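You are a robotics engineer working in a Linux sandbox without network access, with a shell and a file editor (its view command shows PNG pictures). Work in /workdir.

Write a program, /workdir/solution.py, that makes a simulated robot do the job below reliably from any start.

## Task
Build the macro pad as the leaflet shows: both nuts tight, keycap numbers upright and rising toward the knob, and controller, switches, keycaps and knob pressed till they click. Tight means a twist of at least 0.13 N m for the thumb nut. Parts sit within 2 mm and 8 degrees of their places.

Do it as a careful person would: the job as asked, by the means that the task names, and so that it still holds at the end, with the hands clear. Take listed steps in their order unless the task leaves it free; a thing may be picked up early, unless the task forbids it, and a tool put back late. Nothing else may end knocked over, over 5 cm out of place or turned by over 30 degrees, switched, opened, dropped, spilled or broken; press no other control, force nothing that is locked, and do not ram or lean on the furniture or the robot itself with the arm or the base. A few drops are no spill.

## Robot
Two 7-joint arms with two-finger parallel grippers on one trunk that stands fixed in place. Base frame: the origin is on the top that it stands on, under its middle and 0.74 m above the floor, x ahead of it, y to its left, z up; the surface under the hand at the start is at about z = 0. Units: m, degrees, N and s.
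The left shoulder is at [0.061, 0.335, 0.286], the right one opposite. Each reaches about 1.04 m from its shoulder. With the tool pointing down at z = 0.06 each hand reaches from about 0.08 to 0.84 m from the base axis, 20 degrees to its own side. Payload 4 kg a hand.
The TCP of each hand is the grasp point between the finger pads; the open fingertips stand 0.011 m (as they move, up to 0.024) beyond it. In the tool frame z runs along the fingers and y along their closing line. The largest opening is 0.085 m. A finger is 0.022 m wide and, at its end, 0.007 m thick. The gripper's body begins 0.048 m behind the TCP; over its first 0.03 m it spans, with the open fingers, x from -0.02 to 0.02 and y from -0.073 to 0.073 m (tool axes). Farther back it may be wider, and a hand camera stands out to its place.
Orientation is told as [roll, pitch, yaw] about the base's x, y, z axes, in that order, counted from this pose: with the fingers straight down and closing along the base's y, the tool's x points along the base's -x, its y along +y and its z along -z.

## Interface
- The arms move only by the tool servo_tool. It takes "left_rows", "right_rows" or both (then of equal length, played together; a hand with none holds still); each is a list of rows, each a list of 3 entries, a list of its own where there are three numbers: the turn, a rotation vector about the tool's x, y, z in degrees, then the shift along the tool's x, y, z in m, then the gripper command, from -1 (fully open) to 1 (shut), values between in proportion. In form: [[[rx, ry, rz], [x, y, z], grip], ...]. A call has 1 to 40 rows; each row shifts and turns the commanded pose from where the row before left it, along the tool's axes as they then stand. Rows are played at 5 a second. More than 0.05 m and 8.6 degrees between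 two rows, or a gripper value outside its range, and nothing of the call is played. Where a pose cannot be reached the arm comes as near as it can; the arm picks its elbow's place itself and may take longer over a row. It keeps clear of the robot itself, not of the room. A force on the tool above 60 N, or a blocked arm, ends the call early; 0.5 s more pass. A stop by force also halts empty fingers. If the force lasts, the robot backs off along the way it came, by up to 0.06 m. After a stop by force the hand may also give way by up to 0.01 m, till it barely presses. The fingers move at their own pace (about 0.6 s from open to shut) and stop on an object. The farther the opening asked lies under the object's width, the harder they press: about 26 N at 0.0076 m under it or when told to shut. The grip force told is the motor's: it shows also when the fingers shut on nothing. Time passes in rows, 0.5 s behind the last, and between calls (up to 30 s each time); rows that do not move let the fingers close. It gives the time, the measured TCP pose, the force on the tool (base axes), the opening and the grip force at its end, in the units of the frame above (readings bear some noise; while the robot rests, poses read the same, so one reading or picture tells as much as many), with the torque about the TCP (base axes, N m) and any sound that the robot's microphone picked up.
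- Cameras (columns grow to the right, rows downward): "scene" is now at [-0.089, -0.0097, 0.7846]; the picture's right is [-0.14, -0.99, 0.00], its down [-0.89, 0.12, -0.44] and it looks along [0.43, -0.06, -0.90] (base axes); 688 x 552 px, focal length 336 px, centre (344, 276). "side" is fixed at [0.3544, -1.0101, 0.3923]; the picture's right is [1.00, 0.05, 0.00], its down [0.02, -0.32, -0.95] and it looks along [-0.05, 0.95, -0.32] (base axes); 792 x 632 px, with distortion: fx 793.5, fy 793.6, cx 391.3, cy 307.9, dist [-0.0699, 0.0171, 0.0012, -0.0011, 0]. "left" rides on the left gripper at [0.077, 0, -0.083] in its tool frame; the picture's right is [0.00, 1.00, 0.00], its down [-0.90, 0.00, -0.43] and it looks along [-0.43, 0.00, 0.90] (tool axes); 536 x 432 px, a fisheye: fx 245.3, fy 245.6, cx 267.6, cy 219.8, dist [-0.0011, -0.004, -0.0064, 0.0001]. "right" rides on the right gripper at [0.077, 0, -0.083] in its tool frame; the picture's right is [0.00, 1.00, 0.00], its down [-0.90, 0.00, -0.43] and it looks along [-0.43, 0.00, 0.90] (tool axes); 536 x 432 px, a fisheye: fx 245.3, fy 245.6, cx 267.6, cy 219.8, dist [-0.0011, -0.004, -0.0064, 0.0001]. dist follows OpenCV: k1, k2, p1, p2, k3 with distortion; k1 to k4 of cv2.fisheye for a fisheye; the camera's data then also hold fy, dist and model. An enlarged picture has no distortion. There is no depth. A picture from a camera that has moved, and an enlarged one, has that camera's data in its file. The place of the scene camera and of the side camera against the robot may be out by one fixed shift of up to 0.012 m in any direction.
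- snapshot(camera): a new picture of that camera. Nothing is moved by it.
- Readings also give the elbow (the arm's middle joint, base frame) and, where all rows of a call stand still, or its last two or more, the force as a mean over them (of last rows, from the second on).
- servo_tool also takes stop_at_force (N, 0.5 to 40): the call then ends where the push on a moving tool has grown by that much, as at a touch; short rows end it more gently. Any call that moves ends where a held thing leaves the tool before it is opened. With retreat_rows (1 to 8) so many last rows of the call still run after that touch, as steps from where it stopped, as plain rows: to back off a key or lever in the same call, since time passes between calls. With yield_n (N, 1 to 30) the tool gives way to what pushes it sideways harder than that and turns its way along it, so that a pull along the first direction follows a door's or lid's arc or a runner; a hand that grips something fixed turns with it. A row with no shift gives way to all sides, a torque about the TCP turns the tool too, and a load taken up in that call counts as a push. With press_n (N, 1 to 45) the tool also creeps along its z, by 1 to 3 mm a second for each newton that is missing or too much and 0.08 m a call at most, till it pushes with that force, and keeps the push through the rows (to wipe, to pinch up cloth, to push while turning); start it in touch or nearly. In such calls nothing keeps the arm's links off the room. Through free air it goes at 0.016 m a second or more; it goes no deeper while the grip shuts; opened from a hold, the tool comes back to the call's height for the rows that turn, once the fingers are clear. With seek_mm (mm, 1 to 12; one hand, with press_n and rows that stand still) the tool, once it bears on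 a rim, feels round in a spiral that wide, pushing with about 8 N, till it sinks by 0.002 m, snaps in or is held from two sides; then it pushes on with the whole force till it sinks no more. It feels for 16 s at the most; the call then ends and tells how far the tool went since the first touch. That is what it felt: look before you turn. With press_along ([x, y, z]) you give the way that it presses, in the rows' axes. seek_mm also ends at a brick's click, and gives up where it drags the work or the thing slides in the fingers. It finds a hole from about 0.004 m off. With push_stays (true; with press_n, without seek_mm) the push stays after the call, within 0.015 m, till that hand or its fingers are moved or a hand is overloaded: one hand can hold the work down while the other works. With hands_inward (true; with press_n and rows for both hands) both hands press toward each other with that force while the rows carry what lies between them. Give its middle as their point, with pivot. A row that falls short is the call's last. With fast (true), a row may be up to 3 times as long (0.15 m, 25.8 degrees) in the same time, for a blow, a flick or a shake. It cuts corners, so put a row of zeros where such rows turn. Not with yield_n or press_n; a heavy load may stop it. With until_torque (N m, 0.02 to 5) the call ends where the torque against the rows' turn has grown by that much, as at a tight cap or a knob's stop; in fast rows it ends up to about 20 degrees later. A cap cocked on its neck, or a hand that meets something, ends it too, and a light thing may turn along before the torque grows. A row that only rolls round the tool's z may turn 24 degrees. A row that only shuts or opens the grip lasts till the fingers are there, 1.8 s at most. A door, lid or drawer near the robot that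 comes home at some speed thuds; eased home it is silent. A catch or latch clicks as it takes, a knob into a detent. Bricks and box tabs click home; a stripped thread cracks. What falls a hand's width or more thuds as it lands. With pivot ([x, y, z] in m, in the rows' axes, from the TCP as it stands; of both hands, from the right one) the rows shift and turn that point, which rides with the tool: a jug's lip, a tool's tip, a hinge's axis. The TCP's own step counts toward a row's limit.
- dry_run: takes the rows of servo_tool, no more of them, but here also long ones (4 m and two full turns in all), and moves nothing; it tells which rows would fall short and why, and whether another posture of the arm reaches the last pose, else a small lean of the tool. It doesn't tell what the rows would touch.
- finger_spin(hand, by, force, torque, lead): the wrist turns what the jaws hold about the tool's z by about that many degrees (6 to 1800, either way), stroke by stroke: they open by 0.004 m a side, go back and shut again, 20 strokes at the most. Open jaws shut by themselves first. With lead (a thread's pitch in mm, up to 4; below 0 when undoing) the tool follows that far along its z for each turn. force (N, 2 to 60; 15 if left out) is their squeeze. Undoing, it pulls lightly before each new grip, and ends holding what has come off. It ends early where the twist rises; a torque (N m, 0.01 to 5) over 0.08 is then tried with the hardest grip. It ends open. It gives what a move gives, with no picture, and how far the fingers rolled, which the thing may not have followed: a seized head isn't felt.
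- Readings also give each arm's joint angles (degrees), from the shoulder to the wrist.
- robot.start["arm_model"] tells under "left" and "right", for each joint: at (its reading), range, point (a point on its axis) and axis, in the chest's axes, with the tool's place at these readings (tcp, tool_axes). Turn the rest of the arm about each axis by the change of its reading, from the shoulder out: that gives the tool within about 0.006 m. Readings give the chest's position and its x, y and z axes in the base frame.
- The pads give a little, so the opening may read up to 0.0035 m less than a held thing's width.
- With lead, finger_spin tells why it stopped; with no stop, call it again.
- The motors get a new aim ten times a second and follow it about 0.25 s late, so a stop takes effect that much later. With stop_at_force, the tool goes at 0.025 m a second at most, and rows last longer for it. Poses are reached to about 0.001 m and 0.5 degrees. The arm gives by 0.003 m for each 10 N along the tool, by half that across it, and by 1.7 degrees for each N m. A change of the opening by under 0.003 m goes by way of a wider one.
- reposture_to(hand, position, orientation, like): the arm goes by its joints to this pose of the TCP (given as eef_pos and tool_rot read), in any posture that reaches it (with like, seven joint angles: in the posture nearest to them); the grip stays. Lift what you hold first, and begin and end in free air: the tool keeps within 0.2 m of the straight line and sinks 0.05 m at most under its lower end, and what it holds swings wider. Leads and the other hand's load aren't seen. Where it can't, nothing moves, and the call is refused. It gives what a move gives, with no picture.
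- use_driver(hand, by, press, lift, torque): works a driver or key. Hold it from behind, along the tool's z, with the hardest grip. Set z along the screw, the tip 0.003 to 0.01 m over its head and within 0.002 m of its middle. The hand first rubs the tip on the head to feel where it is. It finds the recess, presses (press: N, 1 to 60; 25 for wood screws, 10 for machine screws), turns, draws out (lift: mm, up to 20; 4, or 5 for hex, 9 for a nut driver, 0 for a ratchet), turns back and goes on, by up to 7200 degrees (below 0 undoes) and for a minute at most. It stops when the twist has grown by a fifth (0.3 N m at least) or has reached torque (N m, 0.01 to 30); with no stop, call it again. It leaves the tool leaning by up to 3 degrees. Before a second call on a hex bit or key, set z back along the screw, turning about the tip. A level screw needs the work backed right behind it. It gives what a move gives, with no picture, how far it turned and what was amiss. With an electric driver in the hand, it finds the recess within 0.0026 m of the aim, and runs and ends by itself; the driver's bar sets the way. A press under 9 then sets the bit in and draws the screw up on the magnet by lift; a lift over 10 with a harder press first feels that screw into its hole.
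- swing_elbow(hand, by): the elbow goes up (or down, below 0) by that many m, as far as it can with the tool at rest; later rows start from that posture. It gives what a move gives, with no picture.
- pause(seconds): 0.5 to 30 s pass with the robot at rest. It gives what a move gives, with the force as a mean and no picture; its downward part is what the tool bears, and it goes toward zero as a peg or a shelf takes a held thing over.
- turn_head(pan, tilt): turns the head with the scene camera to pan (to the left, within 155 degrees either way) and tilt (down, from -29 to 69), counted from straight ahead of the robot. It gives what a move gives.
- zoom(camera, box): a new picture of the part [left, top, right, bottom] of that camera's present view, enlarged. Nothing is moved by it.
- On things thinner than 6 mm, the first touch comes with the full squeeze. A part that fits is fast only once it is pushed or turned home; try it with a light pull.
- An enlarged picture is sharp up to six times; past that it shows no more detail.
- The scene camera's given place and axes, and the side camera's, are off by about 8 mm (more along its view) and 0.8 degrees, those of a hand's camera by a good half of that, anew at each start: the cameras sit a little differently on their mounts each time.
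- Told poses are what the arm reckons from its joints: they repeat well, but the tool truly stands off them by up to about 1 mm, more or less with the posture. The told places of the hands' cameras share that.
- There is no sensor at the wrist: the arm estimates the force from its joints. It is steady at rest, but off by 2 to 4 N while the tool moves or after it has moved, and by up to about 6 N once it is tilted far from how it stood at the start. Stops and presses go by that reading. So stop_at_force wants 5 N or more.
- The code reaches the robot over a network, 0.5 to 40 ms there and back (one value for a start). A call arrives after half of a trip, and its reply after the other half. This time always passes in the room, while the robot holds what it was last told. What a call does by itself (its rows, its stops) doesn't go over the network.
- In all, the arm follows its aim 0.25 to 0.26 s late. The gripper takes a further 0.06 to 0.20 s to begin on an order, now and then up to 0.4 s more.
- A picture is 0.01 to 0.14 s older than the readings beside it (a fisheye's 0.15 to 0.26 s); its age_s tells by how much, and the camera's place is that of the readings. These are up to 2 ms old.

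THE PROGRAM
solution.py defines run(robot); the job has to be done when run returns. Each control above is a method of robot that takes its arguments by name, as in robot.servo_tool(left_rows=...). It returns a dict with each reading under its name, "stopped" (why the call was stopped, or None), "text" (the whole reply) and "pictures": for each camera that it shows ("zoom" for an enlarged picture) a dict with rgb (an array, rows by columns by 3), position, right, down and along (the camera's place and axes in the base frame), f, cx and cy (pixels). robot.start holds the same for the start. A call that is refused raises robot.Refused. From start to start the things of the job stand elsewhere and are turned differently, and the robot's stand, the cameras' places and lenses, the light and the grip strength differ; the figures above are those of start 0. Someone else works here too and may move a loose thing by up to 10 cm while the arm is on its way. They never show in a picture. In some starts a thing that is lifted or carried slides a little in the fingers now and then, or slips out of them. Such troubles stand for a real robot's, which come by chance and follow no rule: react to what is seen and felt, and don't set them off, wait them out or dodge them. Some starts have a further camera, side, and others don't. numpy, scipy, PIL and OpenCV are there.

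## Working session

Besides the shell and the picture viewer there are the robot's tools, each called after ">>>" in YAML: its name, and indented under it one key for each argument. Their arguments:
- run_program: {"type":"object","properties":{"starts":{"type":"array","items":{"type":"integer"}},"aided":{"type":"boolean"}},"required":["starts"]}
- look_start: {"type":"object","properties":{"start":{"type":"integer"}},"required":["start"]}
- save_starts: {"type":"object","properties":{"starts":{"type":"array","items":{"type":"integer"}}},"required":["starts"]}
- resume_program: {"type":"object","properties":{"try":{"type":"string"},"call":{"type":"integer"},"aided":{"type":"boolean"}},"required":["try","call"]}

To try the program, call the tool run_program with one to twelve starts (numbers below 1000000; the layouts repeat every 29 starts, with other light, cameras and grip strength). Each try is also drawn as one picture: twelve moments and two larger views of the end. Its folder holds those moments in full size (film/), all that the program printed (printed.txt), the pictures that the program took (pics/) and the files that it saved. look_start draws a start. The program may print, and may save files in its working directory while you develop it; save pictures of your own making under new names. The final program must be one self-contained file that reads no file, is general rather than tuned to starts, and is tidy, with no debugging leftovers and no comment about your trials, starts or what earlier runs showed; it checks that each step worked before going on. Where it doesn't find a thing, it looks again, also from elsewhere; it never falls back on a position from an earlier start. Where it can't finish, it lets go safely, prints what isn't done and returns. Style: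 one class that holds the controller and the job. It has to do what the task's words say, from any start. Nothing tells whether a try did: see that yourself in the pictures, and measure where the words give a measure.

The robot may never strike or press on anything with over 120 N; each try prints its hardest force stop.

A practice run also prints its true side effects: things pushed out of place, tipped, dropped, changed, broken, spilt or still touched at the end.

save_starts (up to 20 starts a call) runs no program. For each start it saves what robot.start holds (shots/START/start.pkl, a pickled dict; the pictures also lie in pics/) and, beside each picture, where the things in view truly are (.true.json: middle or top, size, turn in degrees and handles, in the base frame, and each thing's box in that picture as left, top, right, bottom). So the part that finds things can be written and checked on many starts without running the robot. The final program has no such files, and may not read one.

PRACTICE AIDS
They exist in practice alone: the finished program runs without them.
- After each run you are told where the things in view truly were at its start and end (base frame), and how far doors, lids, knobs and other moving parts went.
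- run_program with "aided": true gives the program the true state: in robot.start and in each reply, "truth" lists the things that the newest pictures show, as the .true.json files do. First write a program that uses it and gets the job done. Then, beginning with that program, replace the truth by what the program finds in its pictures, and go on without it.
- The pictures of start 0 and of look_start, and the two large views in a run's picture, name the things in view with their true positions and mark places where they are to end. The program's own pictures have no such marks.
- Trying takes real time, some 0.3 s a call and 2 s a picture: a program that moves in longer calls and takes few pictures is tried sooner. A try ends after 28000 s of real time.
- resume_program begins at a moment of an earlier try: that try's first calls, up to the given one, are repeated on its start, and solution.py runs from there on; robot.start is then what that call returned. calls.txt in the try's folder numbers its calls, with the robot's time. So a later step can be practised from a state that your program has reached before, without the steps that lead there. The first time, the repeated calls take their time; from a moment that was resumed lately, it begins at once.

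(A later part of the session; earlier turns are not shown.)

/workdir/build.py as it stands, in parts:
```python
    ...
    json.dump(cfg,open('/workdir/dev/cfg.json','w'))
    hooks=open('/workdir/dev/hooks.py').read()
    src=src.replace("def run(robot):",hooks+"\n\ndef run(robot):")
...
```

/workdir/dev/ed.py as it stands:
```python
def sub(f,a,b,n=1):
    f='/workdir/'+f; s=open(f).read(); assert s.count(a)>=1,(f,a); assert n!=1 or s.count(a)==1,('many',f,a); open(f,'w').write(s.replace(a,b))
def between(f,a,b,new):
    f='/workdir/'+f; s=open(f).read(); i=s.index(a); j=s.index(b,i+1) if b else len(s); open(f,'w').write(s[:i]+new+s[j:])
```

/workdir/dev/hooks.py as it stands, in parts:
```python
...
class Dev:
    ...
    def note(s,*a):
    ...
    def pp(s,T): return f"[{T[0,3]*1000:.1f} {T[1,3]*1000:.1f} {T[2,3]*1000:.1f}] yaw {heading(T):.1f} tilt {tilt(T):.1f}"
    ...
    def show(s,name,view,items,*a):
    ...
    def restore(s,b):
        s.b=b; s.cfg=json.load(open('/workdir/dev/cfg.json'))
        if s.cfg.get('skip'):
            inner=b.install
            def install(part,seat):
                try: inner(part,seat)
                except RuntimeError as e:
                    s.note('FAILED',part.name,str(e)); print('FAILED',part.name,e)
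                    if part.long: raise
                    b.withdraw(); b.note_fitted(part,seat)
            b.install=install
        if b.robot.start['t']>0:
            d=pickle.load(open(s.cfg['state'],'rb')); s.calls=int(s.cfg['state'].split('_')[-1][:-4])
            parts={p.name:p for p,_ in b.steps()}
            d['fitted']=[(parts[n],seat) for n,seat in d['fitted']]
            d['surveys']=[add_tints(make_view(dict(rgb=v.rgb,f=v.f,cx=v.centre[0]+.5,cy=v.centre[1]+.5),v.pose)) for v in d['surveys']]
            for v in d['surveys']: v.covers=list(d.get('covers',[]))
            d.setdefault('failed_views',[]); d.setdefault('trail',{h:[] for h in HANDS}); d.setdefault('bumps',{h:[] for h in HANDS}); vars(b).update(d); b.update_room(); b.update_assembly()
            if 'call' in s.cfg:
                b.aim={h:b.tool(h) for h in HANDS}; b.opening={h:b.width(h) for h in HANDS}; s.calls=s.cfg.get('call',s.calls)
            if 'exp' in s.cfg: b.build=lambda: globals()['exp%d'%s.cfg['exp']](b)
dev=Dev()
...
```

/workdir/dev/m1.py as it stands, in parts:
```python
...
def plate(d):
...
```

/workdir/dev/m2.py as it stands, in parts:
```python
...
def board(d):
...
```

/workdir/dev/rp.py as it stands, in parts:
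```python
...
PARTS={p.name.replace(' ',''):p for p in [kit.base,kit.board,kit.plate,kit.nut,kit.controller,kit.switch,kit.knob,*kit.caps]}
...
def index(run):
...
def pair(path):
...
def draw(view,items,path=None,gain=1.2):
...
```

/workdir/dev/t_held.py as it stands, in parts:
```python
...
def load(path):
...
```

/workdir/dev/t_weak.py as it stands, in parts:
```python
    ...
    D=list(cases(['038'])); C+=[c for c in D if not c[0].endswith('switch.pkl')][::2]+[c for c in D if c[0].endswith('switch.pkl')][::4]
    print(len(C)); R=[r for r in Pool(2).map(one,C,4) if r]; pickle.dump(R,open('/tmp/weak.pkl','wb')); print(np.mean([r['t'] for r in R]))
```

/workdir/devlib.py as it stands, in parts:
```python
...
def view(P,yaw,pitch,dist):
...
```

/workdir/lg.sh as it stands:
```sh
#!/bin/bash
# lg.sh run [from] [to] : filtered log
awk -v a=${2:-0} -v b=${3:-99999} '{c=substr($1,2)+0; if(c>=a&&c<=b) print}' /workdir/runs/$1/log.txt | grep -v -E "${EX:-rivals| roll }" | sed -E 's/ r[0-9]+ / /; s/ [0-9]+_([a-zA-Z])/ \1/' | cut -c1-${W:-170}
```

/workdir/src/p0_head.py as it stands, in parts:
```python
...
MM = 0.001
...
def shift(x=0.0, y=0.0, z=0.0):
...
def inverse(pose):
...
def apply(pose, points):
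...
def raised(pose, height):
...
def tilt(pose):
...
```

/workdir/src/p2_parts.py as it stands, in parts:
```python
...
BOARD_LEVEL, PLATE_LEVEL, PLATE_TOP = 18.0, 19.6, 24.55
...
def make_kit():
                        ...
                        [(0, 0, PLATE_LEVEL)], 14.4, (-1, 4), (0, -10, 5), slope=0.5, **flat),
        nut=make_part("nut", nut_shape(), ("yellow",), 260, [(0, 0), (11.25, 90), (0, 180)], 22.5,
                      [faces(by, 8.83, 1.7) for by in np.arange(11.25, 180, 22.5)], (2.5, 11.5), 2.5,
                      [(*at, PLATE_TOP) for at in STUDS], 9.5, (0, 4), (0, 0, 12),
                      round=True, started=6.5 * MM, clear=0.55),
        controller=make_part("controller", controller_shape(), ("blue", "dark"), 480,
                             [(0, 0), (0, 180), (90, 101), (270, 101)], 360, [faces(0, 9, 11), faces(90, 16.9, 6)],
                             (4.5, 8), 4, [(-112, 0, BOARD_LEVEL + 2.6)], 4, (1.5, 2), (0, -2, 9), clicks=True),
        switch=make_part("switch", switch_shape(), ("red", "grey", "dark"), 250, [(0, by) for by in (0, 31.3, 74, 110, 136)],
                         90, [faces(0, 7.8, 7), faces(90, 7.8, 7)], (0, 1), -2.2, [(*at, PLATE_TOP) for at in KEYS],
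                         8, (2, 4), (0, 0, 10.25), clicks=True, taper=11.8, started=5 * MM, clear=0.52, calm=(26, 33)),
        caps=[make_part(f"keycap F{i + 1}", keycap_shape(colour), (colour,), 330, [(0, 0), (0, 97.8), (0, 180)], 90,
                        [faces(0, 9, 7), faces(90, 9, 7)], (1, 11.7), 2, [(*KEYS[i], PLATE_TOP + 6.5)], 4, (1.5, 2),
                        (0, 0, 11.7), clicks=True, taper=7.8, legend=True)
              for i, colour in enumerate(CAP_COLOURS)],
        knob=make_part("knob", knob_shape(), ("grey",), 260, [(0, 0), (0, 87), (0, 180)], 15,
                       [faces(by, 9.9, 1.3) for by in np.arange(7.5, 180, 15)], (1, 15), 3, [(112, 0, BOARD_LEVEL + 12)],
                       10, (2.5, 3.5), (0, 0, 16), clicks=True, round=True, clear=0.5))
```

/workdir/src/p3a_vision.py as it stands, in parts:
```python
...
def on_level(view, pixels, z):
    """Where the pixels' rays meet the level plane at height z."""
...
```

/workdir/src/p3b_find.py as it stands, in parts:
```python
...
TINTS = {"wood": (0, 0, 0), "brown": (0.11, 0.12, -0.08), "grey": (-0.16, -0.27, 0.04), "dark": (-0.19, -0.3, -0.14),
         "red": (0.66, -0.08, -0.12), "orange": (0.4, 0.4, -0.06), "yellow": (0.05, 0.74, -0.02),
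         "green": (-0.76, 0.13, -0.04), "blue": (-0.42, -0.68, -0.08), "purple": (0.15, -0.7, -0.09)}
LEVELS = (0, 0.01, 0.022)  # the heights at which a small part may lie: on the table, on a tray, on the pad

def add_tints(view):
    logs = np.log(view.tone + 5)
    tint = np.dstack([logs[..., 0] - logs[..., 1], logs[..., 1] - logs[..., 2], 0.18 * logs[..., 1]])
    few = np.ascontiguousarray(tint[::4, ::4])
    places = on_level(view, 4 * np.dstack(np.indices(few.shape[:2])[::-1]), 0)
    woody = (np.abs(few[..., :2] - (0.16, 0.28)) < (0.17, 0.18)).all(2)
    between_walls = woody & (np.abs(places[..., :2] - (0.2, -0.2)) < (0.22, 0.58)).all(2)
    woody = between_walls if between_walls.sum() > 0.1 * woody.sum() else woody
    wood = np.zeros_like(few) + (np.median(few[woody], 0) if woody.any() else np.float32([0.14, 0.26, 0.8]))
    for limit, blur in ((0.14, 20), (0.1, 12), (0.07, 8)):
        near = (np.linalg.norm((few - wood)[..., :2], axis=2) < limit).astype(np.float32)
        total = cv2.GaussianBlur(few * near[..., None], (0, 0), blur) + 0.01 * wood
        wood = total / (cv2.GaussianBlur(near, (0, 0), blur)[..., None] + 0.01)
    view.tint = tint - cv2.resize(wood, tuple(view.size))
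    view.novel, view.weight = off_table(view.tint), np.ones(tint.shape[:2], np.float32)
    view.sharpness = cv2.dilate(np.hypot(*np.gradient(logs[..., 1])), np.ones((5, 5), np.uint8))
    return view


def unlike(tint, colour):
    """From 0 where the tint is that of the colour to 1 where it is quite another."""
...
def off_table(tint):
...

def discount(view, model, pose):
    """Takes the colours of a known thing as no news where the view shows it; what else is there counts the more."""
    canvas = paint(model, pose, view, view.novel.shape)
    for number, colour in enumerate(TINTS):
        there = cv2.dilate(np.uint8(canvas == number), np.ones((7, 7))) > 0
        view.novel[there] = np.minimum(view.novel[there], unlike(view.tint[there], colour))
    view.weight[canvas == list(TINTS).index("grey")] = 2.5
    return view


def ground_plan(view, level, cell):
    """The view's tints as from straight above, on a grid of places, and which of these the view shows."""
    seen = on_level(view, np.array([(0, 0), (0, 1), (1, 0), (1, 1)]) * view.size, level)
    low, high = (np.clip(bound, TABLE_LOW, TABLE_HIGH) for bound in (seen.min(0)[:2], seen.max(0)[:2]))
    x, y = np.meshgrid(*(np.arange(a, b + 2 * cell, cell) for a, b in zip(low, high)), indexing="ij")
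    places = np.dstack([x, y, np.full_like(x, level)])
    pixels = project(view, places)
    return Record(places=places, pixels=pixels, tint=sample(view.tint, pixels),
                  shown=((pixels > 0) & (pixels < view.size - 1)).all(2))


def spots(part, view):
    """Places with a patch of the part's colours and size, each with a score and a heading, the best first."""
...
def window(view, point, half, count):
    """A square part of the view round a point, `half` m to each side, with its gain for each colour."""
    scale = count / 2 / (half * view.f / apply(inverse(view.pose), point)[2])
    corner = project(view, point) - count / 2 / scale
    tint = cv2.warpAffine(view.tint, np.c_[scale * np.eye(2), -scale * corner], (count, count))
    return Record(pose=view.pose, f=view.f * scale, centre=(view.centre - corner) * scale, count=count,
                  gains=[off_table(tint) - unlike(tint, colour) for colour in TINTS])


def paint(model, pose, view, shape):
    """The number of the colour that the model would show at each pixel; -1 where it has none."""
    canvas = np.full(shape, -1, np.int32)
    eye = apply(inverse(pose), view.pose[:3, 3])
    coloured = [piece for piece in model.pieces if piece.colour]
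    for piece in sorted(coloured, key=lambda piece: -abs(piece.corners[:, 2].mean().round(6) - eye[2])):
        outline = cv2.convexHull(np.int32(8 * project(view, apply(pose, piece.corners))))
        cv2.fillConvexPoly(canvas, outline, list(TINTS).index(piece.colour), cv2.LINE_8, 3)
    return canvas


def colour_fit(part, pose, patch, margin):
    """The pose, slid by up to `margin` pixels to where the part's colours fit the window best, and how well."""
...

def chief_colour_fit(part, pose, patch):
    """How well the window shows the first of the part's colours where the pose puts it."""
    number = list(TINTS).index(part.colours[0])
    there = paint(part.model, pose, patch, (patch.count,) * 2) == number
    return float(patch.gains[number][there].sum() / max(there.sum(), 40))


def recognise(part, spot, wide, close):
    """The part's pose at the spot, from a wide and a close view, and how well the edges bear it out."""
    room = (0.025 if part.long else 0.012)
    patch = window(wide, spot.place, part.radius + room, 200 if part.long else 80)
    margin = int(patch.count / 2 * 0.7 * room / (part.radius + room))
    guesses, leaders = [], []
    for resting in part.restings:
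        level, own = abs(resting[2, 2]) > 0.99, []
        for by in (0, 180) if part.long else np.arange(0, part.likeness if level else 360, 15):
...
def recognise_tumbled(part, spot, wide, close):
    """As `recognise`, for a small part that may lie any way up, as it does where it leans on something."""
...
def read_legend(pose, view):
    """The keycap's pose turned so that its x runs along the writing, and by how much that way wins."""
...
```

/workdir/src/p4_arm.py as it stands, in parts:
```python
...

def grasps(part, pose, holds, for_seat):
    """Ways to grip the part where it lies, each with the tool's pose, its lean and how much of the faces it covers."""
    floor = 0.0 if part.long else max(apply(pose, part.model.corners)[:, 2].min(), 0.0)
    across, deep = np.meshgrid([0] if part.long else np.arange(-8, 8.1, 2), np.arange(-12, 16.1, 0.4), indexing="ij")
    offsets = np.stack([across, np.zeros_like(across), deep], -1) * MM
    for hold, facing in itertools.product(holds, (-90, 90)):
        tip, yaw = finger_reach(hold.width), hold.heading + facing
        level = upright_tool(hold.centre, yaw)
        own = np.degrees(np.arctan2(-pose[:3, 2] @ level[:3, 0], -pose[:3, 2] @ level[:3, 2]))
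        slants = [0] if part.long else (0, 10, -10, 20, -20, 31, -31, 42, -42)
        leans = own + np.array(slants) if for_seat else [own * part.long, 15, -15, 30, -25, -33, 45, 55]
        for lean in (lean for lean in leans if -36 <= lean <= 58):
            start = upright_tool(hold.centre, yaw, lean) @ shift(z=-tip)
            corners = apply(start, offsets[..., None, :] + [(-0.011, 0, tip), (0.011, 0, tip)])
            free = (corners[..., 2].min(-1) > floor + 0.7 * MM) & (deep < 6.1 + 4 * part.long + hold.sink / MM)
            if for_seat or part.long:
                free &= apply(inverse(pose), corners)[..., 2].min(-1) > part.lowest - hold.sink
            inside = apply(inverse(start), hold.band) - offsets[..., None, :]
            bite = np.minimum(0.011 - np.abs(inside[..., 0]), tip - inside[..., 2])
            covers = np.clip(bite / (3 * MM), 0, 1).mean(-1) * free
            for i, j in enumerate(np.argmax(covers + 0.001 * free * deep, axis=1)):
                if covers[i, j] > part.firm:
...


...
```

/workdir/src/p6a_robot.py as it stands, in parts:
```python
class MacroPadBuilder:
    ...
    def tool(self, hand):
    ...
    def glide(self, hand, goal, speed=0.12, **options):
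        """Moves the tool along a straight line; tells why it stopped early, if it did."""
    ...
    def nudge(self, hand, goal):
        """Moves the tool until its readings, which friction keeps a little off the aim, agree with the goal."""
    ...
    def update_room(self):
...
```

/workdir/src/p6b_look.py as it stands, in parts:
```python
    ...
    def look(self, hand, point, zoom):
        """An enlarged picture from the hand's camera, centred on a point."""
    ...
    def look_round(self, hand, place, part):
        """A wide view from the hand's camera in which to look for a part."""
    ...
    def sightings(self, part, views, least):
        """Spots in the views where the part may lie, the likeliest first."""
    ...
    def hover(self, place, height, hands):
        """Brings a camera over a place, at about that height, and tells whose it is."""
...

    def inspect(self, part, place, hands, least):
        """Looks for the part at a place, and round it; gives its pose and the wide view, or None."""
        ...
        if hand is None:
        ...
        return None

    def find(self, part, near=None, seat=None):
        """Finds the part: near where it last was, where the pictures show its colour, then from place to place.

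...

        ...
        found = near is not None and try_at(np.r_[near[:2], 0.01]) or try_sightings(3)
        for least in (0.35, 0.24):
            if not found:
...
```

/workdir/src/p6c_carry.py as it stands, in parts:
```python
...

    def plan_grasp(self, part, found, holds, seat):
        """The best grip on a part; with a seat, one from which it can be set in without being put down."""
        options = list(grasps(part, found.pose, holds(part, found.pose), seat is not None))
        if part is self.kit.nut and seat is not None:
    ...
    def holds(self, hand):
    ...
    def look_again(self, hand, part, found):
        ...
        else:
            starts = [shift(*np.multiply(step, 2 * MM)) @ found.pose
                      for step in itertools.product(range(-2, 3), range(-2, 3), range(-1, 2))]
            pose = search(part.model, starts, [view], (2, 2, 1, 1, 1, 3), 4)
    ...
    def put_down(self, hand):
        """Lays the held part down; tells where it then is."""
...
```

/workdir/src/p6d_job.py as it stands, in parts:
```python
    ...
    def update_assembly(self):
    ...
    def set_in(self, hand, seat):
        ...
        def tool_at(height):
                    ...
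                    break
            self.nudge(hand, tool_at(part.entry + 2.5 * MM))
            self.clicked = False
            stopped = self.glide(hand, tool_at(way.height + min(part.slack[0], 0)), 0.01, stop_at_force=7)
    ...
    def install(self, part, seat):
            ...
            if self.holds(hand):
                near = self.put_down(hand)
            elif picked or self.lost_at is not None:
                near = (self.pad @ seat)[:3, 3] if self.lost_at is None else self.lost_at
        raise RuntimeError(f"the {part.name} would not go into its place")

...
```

```bash
cd /workdir; export OMP_NUM_THREADS=1; cat dev/t_pad.py; python3 dev/t_tum.py 038:117:586 038:117:587 038:117:588 2>&1 | tail -4
```

```text
exec(open('/workdir/dev/rp.py').read())
def state_before(run,c):
    return max((int(f.split('_')[-1][:-4]),f) for f in glob.glob(run+'/state_*.pkl') if int(f.split('_')[-1][:-4])<=c)[1]
ims=[]
for n in sys.argv[1:]:
    path=glob.glob('runs/'+n.replace(':','_start',1).replace(':','/dbg/')+'_*.pkl')[0]; run=path.split('/dbg')[0]
    part=PARTS[path.split('_')[-1][:-4]]; wide,close=pair(path); b=ob(state_before(run,int(n.split(':')[-1])))
    discount(wide,b.assembly,b.pad); im=np.ascontiguousarray(wide.rgb[:,:,::-1])
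    for s in spots(part,wide):
        p=project(wide,s.place).astype(int); cv2.circle(im,tuple(map(int,p)),3,(0,255,0),-1); cv2.putText(im,f'{s.score:.2f}',tuple(map(int,p+4)),0,0.6,(0,255,255) if s.score>0.28 else (255,0,255),2)
    cv2.putText(im,part.name,(3,18),0,0.7,(255,255,255),2); ims.append(cv2.resize(im,None,fx=0.72,fy=0.72,interpolation=cv2.INTER_AREA))
ims+=[0*ims[0]]*(-len(ims)%4); cv2.imwrite('/tmp/m.png',np.vstack([np.hstack(ims[i:i+4]) for i in range(0,len(ims),4)]))
038:117:586 switch 0.72 0.0 [282.4 28.8 10.4] yaw -175.2 tilt 159.4 1.9
038:117:587 switch 0.56 0.0 [286.9 5.1 32.2] yaw 113.0 tilt 164.5 2.0
038:117:588 switch 0.52 0.0 [267.1 90.9 27.1] yaw -158.0 tilt 126.7 2.0
```

View /tmp/m.png

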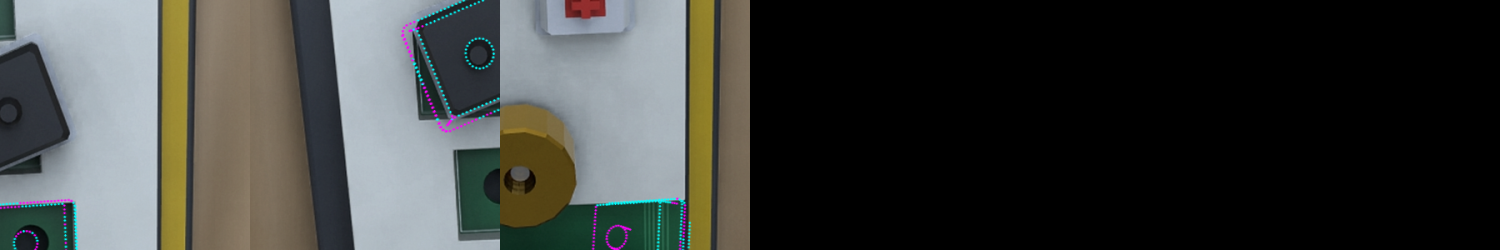

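```bash
cd /workdir; cat > /tmp/e4.py <<'EOF'
exec(open('/workdir/dev/ed.py').read())
f='src/p3b_find.py'
sub(f,'''    view.novel, view.weight = off_table(view.tint), np.ones(tint.shape[:2], np.float32)
''','''    view.novel = off_table(view.tint)
    view.weight, view.on_pad = np.ones_like(view.novel), np.zeros_like(view.novel)
''')
between(f,'def discount(','def ground_plan','''def discount(view, assembly, pose):
    """Takes the pad's own colours as no news where the view shows it; the plate's holes then show the board."""
    canvas = paint(assembly, pose, view, view.novel.shape)
    for number, colour in enumerate(["green", *list(TINTS)[1:]]):
        there = cv2.dilate(np.uint8(canvas == number), np.ones((7, 7))) > 0
        view.novel[there] = np.minimum(view.novel[there], unlike(view.tint[there], colour))
    view.weight[canvas == list(TINTS).index("grey")], view.on_pad[canvas >= 0] = 2.5, 1
    return view


''')
between(f,'''    tint = cv2.warpAffine(view.tint, np.c_''','def paint(','''    tint, novel, on_pad = (cv2.warpAffine(image, np.c_[scale * np.eye(2), -scale * corner], (count, count))
                           for image in (view.tint, view.novel, view.on_pad))
    return Record(pose=view.pose, f=view.f * scale, centre=(view.centre - corner) * scale, count=count,
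                  gains=[off_table(tint) - unlike(tint, colour) for colour in TINTS],
                  news=[(novel - unlike(tint, colour)) * (on_pad if colour in DULL else 1) for colour in TINTS])


''')
between(f,'def chief_colour_fit','def recognise(part','''def telling_colour(part, pose, patch):
    """How clearly one of the part's colours stands out where the pose puts it; dull ones count only on the pad."""
    canvas = paint(part.model, pose, patch, (patch.count,) * 2)
    return max(float(news[canvas == number].sum() / max(np.sum(canvas == number), 200 if colour in DULL else 40))
               for number, (colour, news) in enumerate(zip(TINTS, patch.news)) if colour in part.colours)


''')
sub(f,'chief_colour_fit(part, pose, patch)','telling_colour(part, pose, patch)')
sub(f,'''LEVELS = (0,''','''DULL = ("grey", "dark")
LEVELS = (0,''')
sub('src/p2_parts.py','("red", "grey", "dark")','("grey", "red", "dark")')
EOF
python3 /tmp/e4.py; python3 build.py >/dev/null; cat > /tmp/w4.py <<'EOF'
exec(open('/workdir/dev/rp.py').read())
from multiprocessing import Pool
cv2.setNumThreads(1)
def state_before(run,c):
    return max((int(f.split('_')[-1][:-4]),f) for f in glob.glob(run+'/state_*.pkl') if int(f.split('_')[-1][:-4])<=c)[1]
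def one(path):
    run=path.split('/dbg')[0]; part=PARTS[path.split('_')[-1][:-4]]; wide,close=pair(path); b=ob(state_before(run,int(path.split('/')[-1].split('_')[0])))
    discount(wide,b.assembly,b.pad); c=on_level(close,close.size/2,0.01)
    near=[s for s in spots(part,wide) if np.linalg.norm(s.place-c)<0.02]
    sp=max(near,key=lambda s:s.score) if near else Record(place=c,heading=0,score=0)
    f=recognise(part,sp,wide,close); g=recognise_tumbled(part,sp,wide,close)
    im=cv2.resize(draw(close,[(part.model,g.pose)],None,1.2)[36:396,88:448],(200,200),interpolation=cv2.INTER_AREA)
    return dict(path=path,s=sp.score,clear=part.clear,e=f.edges,c=f.colours,te=g.edges,tc=g.colours,tp=g.pose,im=im)
R=pickle.load(open('/tmp/weak.pkl','rb'))
C=[r['path'] for r in R if r['te']>max(r['e'],r['clear'])+0.01 and r['tc']>0.1 and r['name']!='nut']+[f for n in ['117/dbg/58[678]','119/dbg/1030','92/dbg/7[34]?'] for f in glob.glob('/workdir/runs/038_start'+n+'_*.pkl') if f.split('_')[-1][:-4] in PARTS]
R=Pool(2).map(one,C,2); R.sort(key=lambda r:-r['te']-min(r['tc'],0.3)*3); ims=[]
for i,r in enumerate(R):
    print(i,r['path'][14:].replace('/dbg',''),*(f"{r[k]:.2f}" for k in('s','e','c','te','tc')),dev.pp(r['tp']))
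    im=r['im'].copy(); cv2.putText(im,str(i),(4,16),0,0.6,(255,255,255),2); ims.append(im)
ims=ims[:24]; ims+=[0*ims[0]]*(-len(ims)%8); cv2.imwrite('/tmp/m.png',np.vstack([np.hstack(ims[i:i+8]) for i in range(0,len(ims),8)]))
EOF
export OMP_NUM_THREADS=1; python3 /tmp/w4.py | head -36
```

```text
0 038_start117/586_switch.pkl 0.00 0.22 0.72 0.81 0.64 [286.2 5.2 22.1] yaw -157.9 tilt 172.8
1 038_start105/1550_keycapF5.pkl 1.06 0.46 0.54 0.76 0.48 [144.4 120.9 29.9] yaw -112.8 tilt 39.7
2 038_start92/2730_keycapF3.pkl 0.69 0.69 0.67 0.70 0.66 [448.9 -355.1 4.0] yaw -31.1 tilt 2.9
3 038_start105/1637_keycapF5.pkl 1.02 0.45 0.46 0.69 0.39 [143.8 119.6 30.7] yaw -24.7 tilt 40.2
4 038_start92/744_switch.pkl 0.73 0.67 0.71 0.67 0.31 [86.8 113.8 8.3] yaw 137.2 tilt 30.4
5 038_start74/972_switch.pkl 0.71 0.61 0.70 0.62 0.38 [142.9 369.2 9.6] yaw 132.4 tilt 31.5
6 038_start133/522_controller.pkl 0.60 0.16 -0.02 0.60 0.57 [268.3 -172.5 38.5] yaw 164.8 tilt 114.5
7 029_start8/866_switch.pkl 0.37 0.31 0.48 0.60 0.31 [499.4 115.8 36.0] yaw 86.7 tilt 85.0
8 038_start117/587_switch.pkl 0.00 0.25 0.63 0.56 0.61 [286.9 5.1 32.2] yaw 113.0 tilt 164.5
9 038_start92/738_switch.pkl 0.57 0.53 0.79 0.54 0.35 [291.5 -19.3 27.6] yaw -179.8 tilt 20.4
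10 029_start17/829_switch.pkl 0.48 0.32 0.42 0.47 0.43 [496.4 -60.2 18.5] yaw 2.2 tilt 24.9
11 038_start92/2448_switch.pkl 0.24 0.41 0.50 0.52 0.27 [541.4 138.5 17.1] yaw 87.7 tilt 82.2
12 038_start133/1071_switch.pkl 0.49 0.32 0.42 0.48 0.17 [487.3 -62.3 22.6] yaw 89.5 tilt 85.2
13 038_start92/740_switch.pkl 0.00 0.18 0.46 0.73 0.08 [295.0 -35.9 7.0] yaw -1.7 tilt 174.7
14 038_start92/740_switch.pkl 0.00 0.18 0.46 0.73 0.08 [295.0 -35.9 7.0] yaw -1.7 tilt 174.7
15 038_start62/656_switch.pkl 0.00 0.35 0.48 0.71 0.00 [319.9 68.0 9.2] yaw 7.5 tilt 154.0
16 038_start119/1331_switch.pkl 0.00 0.39 0.78 0.67 0.00 [225.1 8.1 26.2] yaw 5.4 tilt 0.3
17 029_start17/1301_knob.pkl 0.51 0.30 0.48 0.67 0.00 [506.1 -121.7 12.1] yaw -86.9 tilt 92.0
18 029_start10/918_switch.pkl 0.00 0.44 0.48 0.64 -0.00 [73.7 -69.1 8.3] yaw 69.3 tilt 82.9
19 038_start117/1914_knob.pkl 0.47 0.27 0.41 0.62 0.00 [550.9 -68.8 -1.7] yaw -83.8 tilt 87.9
20 038_start92/2550_switch.pkl 0.00 0.38 0.38 0.61 0.00 [287.0 -182.1 -9.9] yaw -1.7 tilt 179.5
21 038_start92/739_switch.pkl 0.00 0.19 0.70 0.61 0.00 [271.6 25.2 20.9] yaw -82.7 tilt 81.4
22 029_start15/892_switch.pkl 0.00 0.20 0.60 0.58 0.01 [248.2 50.7 10.6] yaw -159.4 tilt 123.8
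23 038_start119/1228_switch.pkl 0.19 0.23 0.48 0.60 0.00 [499.2 39.9 7.1] yaw 96.0 tilt 44.4
24 029_start8/838_switch.pkl 0.00 0.20 0.58 0.58 0.00 [278.1 122.1 -0.5] yaw 23.1 tilt 103.2
25 029_start15/787_switch.pkl 0.00 0.20 0.44 0.58 0.00 [244.4 49.4 7.8] yaw -157.8 tilt 127.7
26 029_start8/845_switch.pkl 0.27 0.21 0.45 0.59 0.00 [499.4 103.4 25.0] yaw -104.9 tilt 97.3
27 038_start133/1541_knob.pkl 0.45 0.29 0.37 0.59 0.00 [499.9 -109.1 -3.6] yaw -87.8 tilt 89.8
28 038_start92/2057_switch.pkl 0.58 0.39 0.51 0.57 0.00 [388.8 -739.1 13.1] yaw -175.5 tilt 129.2
29 029_start9/819_switch.pkl 0.42 0.33 0.41 0.56 0.00 [562.1 -72.1 19.0] yaw 33.9 tilt 106.9
30 038_start117/1907_knob.pkl 0.69 0.40 0.25 0.55 0.00 [356.2 -161.4 9.1] yaw 35.2 tilt 85.7
31 029_start17/821_switch.pkl 0.37 0.17 0.50 0.55 0.00 [483.8 205.7 20.3] yaw -101.7 tilt 93.6
32 038_start119/1185_switch.pkl 0.00 0.20 0.64 0.55 -0.00 [203.2 -26.0 0.3] yaw 68.5 tilt 98.1
33 038_start92/2039_switch.pkl 0.00 0.41 0.44 0.53 0.00 [289.2 -175.4 -3.7] yaw 177.9 tilt 169.4
34 029_start17/1339_knob.pkl 0.26 0.24 0.25 0.53 0.00 [360.0 382.8 17.1] yaw -179.6 tilt 83.4
35 038_start133/1579_knob.pkl 0.34 0.29 0.19 0.52 0.00 [360.2 -653.3 12.9] yaw 90.5 tilt 111.8
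```

View /tmp/m.png

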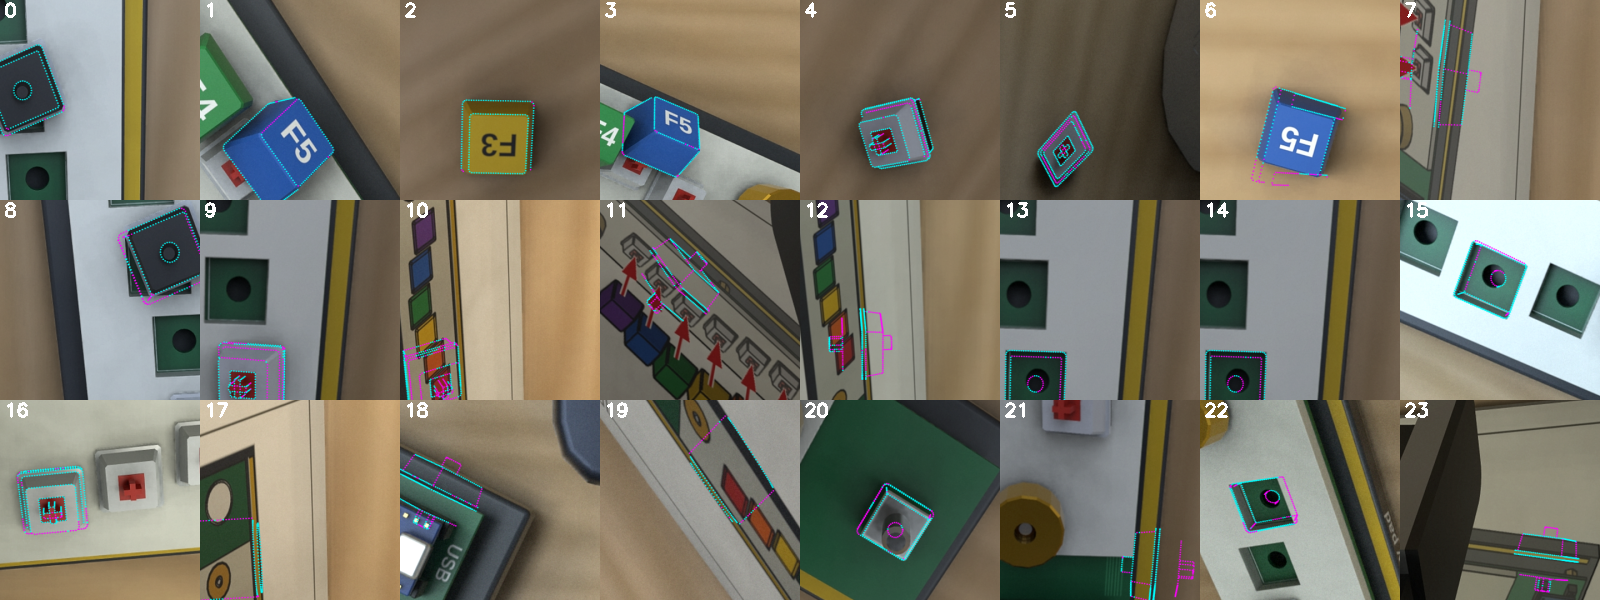

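```bash
cd /workdir; cat > /tmp/e5.py <<'EOF'
exec(open('/workdir/dev/ed.py').read())
f='src/p6b_look.py'
between(f,'''    def inspect(self''','''    def find(self''','''    def identify(self, part, spot, wide, close):
        """The part as it lies at a spot; None unless edges and colours bear it out and it is still loose."""
        found = recognise(part, spot, wide, close)
        dev.show(part.name, close, [(part.model, found.pose)], found.edges, found.colours, spot.score, dev.pp(found.pose))  #dev
        rivals = [colour_fit(cap, found.pose, found.patch, 1).share for cap in self.kit.caps if part.legend]
        dev.note("rivals", rivals) if rivals else None  #dev
        spare = found.edges - part.clear
        sure = spare > 0 and found.colours >= max([0.12, 0.28 - 0.7 * spare, *rivals])
        if not part.long and spare < 0.12:
            tumbled = recognise_tumbled(part, spot, wide, close)
            rivals = [telling_colour(cap, tumbled.pose, found.patch) for cap in self.kit.caps if part.legend]
            if tumbled.edges > max(found.edges + 0.05, 0.63) and tumbled.colours >= max([0.28, *rivals]):
                found, sure = tumbled, True
                dev.show("tumbled", close, [(part.model, found.pose)], found.edges, found.colours, dev.pp(found.pose))  #dev
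        middle = apply(found.pose, part.middle)
        fitted = [apply(self.pad @ seat, part.middle) for other, seat in self.fitted if other is part]
        return found if sure and all(np.linalg.norm((middle - place)[:2]) > 0.008 for place in fitted) else None

    def inspect(self, part, place, hands, least):
        """Looks for the part at a place, and round it; gives its pose and the wide view, or None."""
        hand = self.hover(place, 0.33 if part.long else 0.2, hands)
        if hand is None:
            return None
        wide = self.look_round(hand, place, part)
        options = self.sightings(part, [wide], least)
        options.sort(key=lambda spot: 4 * np.linalg.norm(spot.place - place) - spot.score)
        for spot in options[:3]:
            if np.linalg.norm(spot.place - place) > 0.14:
                continue
            close = wide if part.long else self.look(hand, spot.place, 6)
            found = self.identify(part, spot, wide, close)
            if found:
                found.view, found.hand, found.read = wide, hand, False
                if part.legend and tilt(found.pose) < 45:
                    found.pose, lead = read_legend(found.pose, close)
                    dev.note("legend", lead, dev.pp(found.pose))  #dev
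                    found.read = lead > 0.1
                return found
            self.visited.append((part.name, spot.place))
        self.failed_views.append(wide.pose)
        return None

''')
f='src/p4_arm.py'
sub(f,'def grasps(part, pose, holds, for_seat):','def grasps(part, pose, holds, floor, for_seat):')
sub(f,'''    floor = 0.0 if part.long else max(apply(pose, part.model.corners)[:, 2].min(), 0.0)
''','')
f='src/p6c_carry.py'
sub(f,'''    def plan_grasp(self''','''    def floor_under(self, part, pose):
        """The height that the fingertips must stay above beside a part; it may itself be sunk in a hole of the plate."""
        if part.long:
            return 0.0
        x, y, _ = np.abs(apply(inverse(self.pad) @ pose, part.middle))
        return max(apply(pose, part.model.corners)[:, 2].min(), PLATE_TOP * MM * (x < 0.08 and y < 0.018))

    def plan_grasp(self''')
sub(f,'holds(part, found.pose), seat is not None))','holds(part, found.pose), self.floor_under(part, found.pose),\n                              seat is not None))')
sub(f,'''        else:
            starts = [shift(*np.multiply(step, 2 * MM))''','''        else:
            view.covers.append((self.assembly, raised(self.pad, -MM)))
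            starts = [shift(*np.multiply(step, 2 * MM))''')
f='src/p6d_job.py'
sub(f,'''            self.nudge(hand, tool_at(part.entry + 2.5 * MM))
''','''            if not part.long and self.glide(hand, tool_at(part.entry + 2.5 * MM), stop_at_force=10):
                dev.note("obstructed", self.tool(hand)[2, 3] - tool_at(0)[2, 3])  #dev
                break
            self.nudge(hand, tool_at(part.entry + 2.5 * MM))
''')
sub(f,'''                near = self.put_down(hand)
            elif''','''                near = self.put_down(hand)
                if plan.seat is not None and len(part.seats) > 1:  # another of its kind may lie in the way
                    near = (self.pad @ seat)[:3, 3]
            elif''')
sub('dev/hooks.py',"vars(b).update(d); b.update_room(); b.update_assembly()","vars(b).update(d); b.update_room(); b.update_assembly(); [discount(v,b.assembly,b.pad) for v in b.surveys[1:]]")
EOF
python3 /tmp/e5.py; python3 build.py; grep -n "def hidden" -A16 src/p1_shapes.py; ./lg.sh 038_start62 640 760
```

```text
2078 lines
73:def hidden(model, points, eye):
74-    """Which points the model's bodies hide from the eye (all in the model's frame)."""
75-    outside = points @ model.planes[:, :3].T + model.planes[:, 3] + 0.04 * MM
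76-    rate = (eye - points) @ model.planes[:, :3].T
77-    crossing = -outside / np.where(np.abs(rate) < 1e-12, 1e-12, rate)
78-    enter = np.maximum.reduceat(np.where(rate < 0, crossing, 0.0), model.starts, axis=1)
79-    leave = np.minimum.reduceat(np.where(rate >= 0, crossing, 1.0), model.starts, axis=1)
80-    return (enter < leave).any(1)
81-
82-
83-def gaps(model, points):
84-    """About how far each point lies outside the model's bodies."""
85-    outside = points @ model.planes[:, :3].T + model.planes[:, 3]
86-    return np.maximum.reduceat(outside, model.starts, axis=1).min(1)
c640 t840 held 0.739 [-0.53 -0.74 -0.09] [6.00 -0.05 3.06] 0.015
c640 t840 seating 0.413 0.004 0.034 [68 34 27 124 89 -33 -50] 150.458
c641 t844 STOP servo_tool DROP the held thing left the tool (([0.40 0.33 0.66] [5.10 -5 4 49.80 1 105.30 89.70]) ([0.31 0.10 0.08] [42.60 33.60 -8.80 121.70 -86 12.70 128
c652 t856 pad 0.673 [-0.53 -0.77 -0.45] [310.2 77.6 -0.0] yaw -84.3 tilt 0.2
c652 t856 seated 0.300 [0.1 -0.5 2.5] yaw -8.0 tilt 0.3
c656 t858 switch 0.300 0.589 0.246 [325.0 83.7 28.5] yaw -84.6 tilt 24.9
c657 t858 switch 0.306 0.578 0.146 [306.8 106.5 7.7] yaw -98.9 tilt 73.8
c662 t873 switch 0.862 0.688 0.756 [324.3 246.1 9.0] yaw -12.3 tilt 30.9
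c662 t873 grasp left seat (78 31) 2 0.780 0.215 1.341 0.017 [70 35 27 124 16 43 -136]
c666 t892 close 0.637 [325.2 246.4 9.5] yaw -12.3 tilt 31.1
c668 t895 down None [-0.24 0.38 -0.29] (-3.200 -0.400 0.400)
c669 t896 shut 0.013 34.900 (-2.600 -1.200 1.600)
c674 t900 held 0.757 [-0.04 0.27 0.38] [0.92 -1.80 0.35] 0.013
c674 t900 seating 0.367 0.003 0.042 [40 24 0 125 -4 30 47] 177.978
c674 t900 via [49 24 8 124 3 38 -1]
c678 t912 held 0.732 [0.41 -0.54 0.80] [-0.88 0.45 -0.41] 0.013
c682 t916 held 0.759 [0.02 -0.29 0.28] [-0.18 -0.19 -0.31] 0.013
c682 t916 pad 0.735 [1.24 -0.57 0.45] [311.4 77.1 0.4] yaw -84.5 tilt 0.1
c684 t918 TEXT servo_tool (heard: snap)
c687 t920 set in stopped in row 3 (left [-3.51 2.42 15.42] (-1.700 -1.900 0.400)
c689 t921 held 0.713 [-0.06 0.26 0.01] [-0.30 -0.63 0.26] 0.013
c689 t921 off [2.36 3.25 15.41] 0.534 0.312
c690 t922 seating 0.039 0.002 0.044 [41 24 0 126 -2 29 45] 178.147
c694 t926 held 0.739 [0.12 -0.55 -0.26] [3.65 0.54 1.81] 0.013
c694 t926 pad 0.714 [0.04 0.16 0.09] [311.5 77.2 0.5] yaw -84.5 tilt 0.1
c694 t926 seating 0.018 0.003 0.041 [39 25 0 123 -6 33 49] 176.202
c698 t929 held 0.714 [0.05 -0.16 0.08] [-0.45 0.26 0.13] 0.013
c698 t929 pad 0.722 [0.15 0.05 -0.05] [311.6 77.3 0.5] yaw -84.5 tilt 0.1
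c702 t932 STOP servo_tool stopped in row 1 (left hand): the force on the tool passed its limit at 64 N (the readings are from after the  (([0.31 0.10 0.07] [35.60 28.50 -
c703 t934 set in stopped in row 3 (left [-0.50 1.09 18.65] (-0.400 -0.400 -1.300)
c705 t935 held 0.673 [0.13 0.33 0.07] [-0.44 0.06 -0.03] 0.013
c705 t935 off [1.25 0.28 18.60] 0.529 0.022
c706 t936 seating 0.010 0.002 0.042 [40 25 0 124 -5 33 47] 177.164
c710 t939 held 0.745 [-0.37 -0.31 -0.03] [0.16 -0.08 -0.10] 0.013
c710 t939 pad 0.730 [-0.10 0.05 0.04] [311.5 77.3 0.5] yaw -84.5 tilt 0.1
c714 t942 STOP servo_tool stopped in row 1 (left hand): the force on the tool passed its limit at 65 N (the readings are from after the  (([0.31 0.10 0.07] [36.30 28.40 -
c715 t944 set in stopped in row 3 (left [-0.64 -0.37 18.56] (-2.300 0.200 0.800)
c717 t944 held 0.692 [0.14 0.29 0.00] [-0.16 0.13 -0.04] 0.013
c717 t944 off [-0.01 0.43 18.58] 0.302 0.097
c730 t961 switch 0.759 0.623 0.694 [331.9 -140.8 9.2] yaw -90.3 tilt 31.3
c730 t961 grasp left seat (0 31) 2 0.780 0.302 1.040 0.023 [80 42 0 100 48 44 -117]
c734 t977 close 0.687 [332.6 -140.0 8.9] yaw -90.4 tilt 30.9
c736 t980 down None [-0.05 0.10 -0.01] (-1.100 0.000 0.300)
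c737 t981 shut 0.013 34.400 (-3.500 0.800 2.300)
c742 t985 held 0.738 [-0.07 0.15 0.48] [0.19 -0.89 0.20] 0.013
c742 t985 seating 0.220 0.004 0.043 [43 24 0 125 2 32 -141] 178.769
c742 t985 via [55 28 2 117 18 38 -126]
c746 t990 held 0.776 [-0.51 0.32 -0.28] [0.06 0.42 -0.12] 0.013
c750 t993 held 0.861 [0.23 -0.24 -0.04] [-0.24 -0.01 -0.02] 0.013
c750 t993 pad 0.696 [-0.33 0.69 -0.40] [311.2 78.0 0.1] yaw -84.6 tilt 0.1
c754 t997 STOP servo_tool stopped in row 1 (left hand): the force on the tool passed its limit at 68 N (the readings are from after the  (([0.31 0.11 0.07] [43.40 27.50 1
c755 t998 set in stopped in row 3 (left [0.30 -1.12 19.17] (0.400 0.300 -0.600)
c757 t999 held 0.827 [0.21 -0.12 0.12] [0.10 0.53 0.03] 0.013
c757 t999 off [1.17 0.26 19.06] 0.165 0.044
c758 t1000 seating 0.204 0.004 0.043 [42 24 0 125 1 31 -138] 179.665
c759 t1001 STOP servo_tool stopped in row 1 (left hand): the held thing left the tool; the commanded pose is now the measured one (([0.31 0.11 0.07] [43.80 26.70 1.80 126
```

```bash
cd /workdir; grep -E "set in| off |=====" runs/038_start119/log.txt | sed -n 12,50p | cut -c1-140; export OMP_NUM_THREADS=1; python3 dev/t_surv.py
```

```text
c366 t489 r683 off [-0.06 -0.24 0.33] 0.855 0
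c366 t489 r683 ===== 3 nut
c451 t600 r816 set in stopped in row 6 (left [0.02 0.48 4.45] (0.100 -2.000 -1.100)
c453 t601 r818 off [-0.37 0.26 5.02] 0.182 0
c567 t754 r1073 off [-0.10 0.04 0.53] 0.286 0
c567 t754 r1073 ===== 4 controller
c597 t796 r1119 off [-0.12 0.05 1.91] 1.179 0.336
c605 t804 r1129 off [-0.28 0.39 0.35] 1.651 0.335
c605 t804 r1129 ===== 5 switch
c631 t845 r1182 set in None [0.08 -0.33 5.99] (-0.800 -0.500 3.100)
c633 t846 r1186 off [-0.39 -0.07 6.16] 0.178 0.378
c671 t902 r1260 set in None [-0.42 0.07 6.26] (1.700 -0.100 3.000)
c673 t903 r1266 off [-0.12 0.82 6.38] 0.402 0.303
c710 t954 r1330 set in None [0.11 0.30 5.38] (-0.100 -1.600 1.400)
c712 t955 r1334 off [0.34 -0.14 5.59] 0.478 0.470
c719 t961 r1343 set in None [0.22 -0.12 5.43] (1.300 -1.800 0.600)
c721 t962 r1348 off [-0.01 0.01 5.70] 0.498 0.098
c728 t969 r1357 set in None [-0.11 -0.85 5.25] (-0.300 -1.100 1.300)
c730 t970 r1361 off [-0.62 0.11 5.70] 0.691 0.643
c773 t1025 r1440 set in None [0.13 -0.19 2.27] (1.100 -1.900 -1.300)
c775 t1026 r1443 off [-0.05 -0.21 2.45] 0.252 0.087
c785 t1036 r1454 off [0.10 0.15 0.65] 1.163 0.094
c785 t1036 r1454 ===== 6 switch
c817 t1090 r1514 off [0.31 0.15 2.56] 0.858 1.023
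c825 t1098 r1522 off [0.27 0.09 0.79] 0.566 0.965
c825 t1098 r1522 ===== 7 switch
c851 t1132 r1566 set in None [0.11 0.02 3.60] (-2.500 -2.500 1.400)
c853 t1133 r1570 off [0.21 0.29 3.68] 0.686 0.669
c862 t1143 r1583 off [-0.48 0.47 1.29] 1.213 1.070
c862 t1143 r1583 ===== 8 switch
c888 t1186 r1633 set in None [-0.21 -0.14 3.48] (0.500 -1.500 1.300)
c890 t1187 r1636 off [-0.27 0.29 4.02] 0.445 0.060
c902 t1198 r1649 off [0.40 0.02 0.96] 0.566 1.366
c902 t1198 r1649 ===== 9 switch
c938 t1266 r1715 set in None [-0.41 0.22 4.24] (0.000 0.300 4.500)
c940 t1267 r1727 off [0.04 0.08 4.12] 1.288 0.467
c952 t1281 r1759 off [0.62 -0.00 1.10] 0.462 0.459
c952 t1281 r1759 ===== 10 switch
c1450 t2322 r3120 ===== 11 keycap F1
105 [(array([0.345, 0.476]), 0.23), (array([0.357, 0.482]), 0.15)]
105 [(array([0.135, 0.126]), 0.32), (array([0.123, 0.125]), 0.24)]
119 [(array([ 0.114, -0.06 ]), 0.71), (array([ 0.123, -0.045]), 0.56)]
119 [(array([ 0.24 , -0.087]), 0.65), (array([ 0.228, -0.087]), 0.27), (array([ 0.24 , -0.075]), 0.16)]
```

View /tmp/m.png

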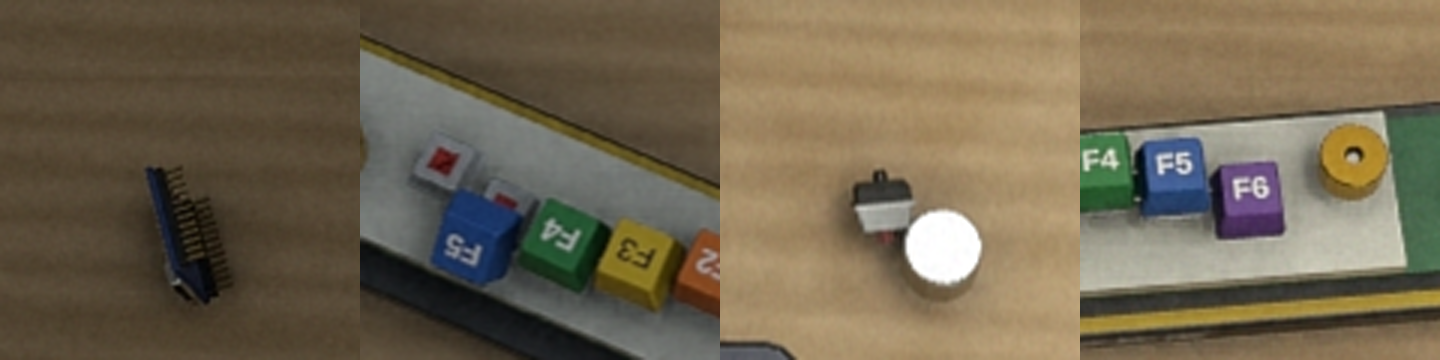

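```bash
cd /workdir; python3 - <<'EOF'
exec(open('/workdir/dev/ed.py').read())
sub('src/p6b_look.py','for least in (0.35, 0.24):','for least in (0.35, 0.22):')
sub('src/p2_parts.py','started=5 * MM, clear=0.52','started=6.5 * MM, clear=0.52')
EOF
python3 build.py; cat dev/cfg.json; python3 -m pyflakes solution.py 2>/dev/null | grep -v "undefined name 'dev'" | head
```

```text
2078 lines
{}
```

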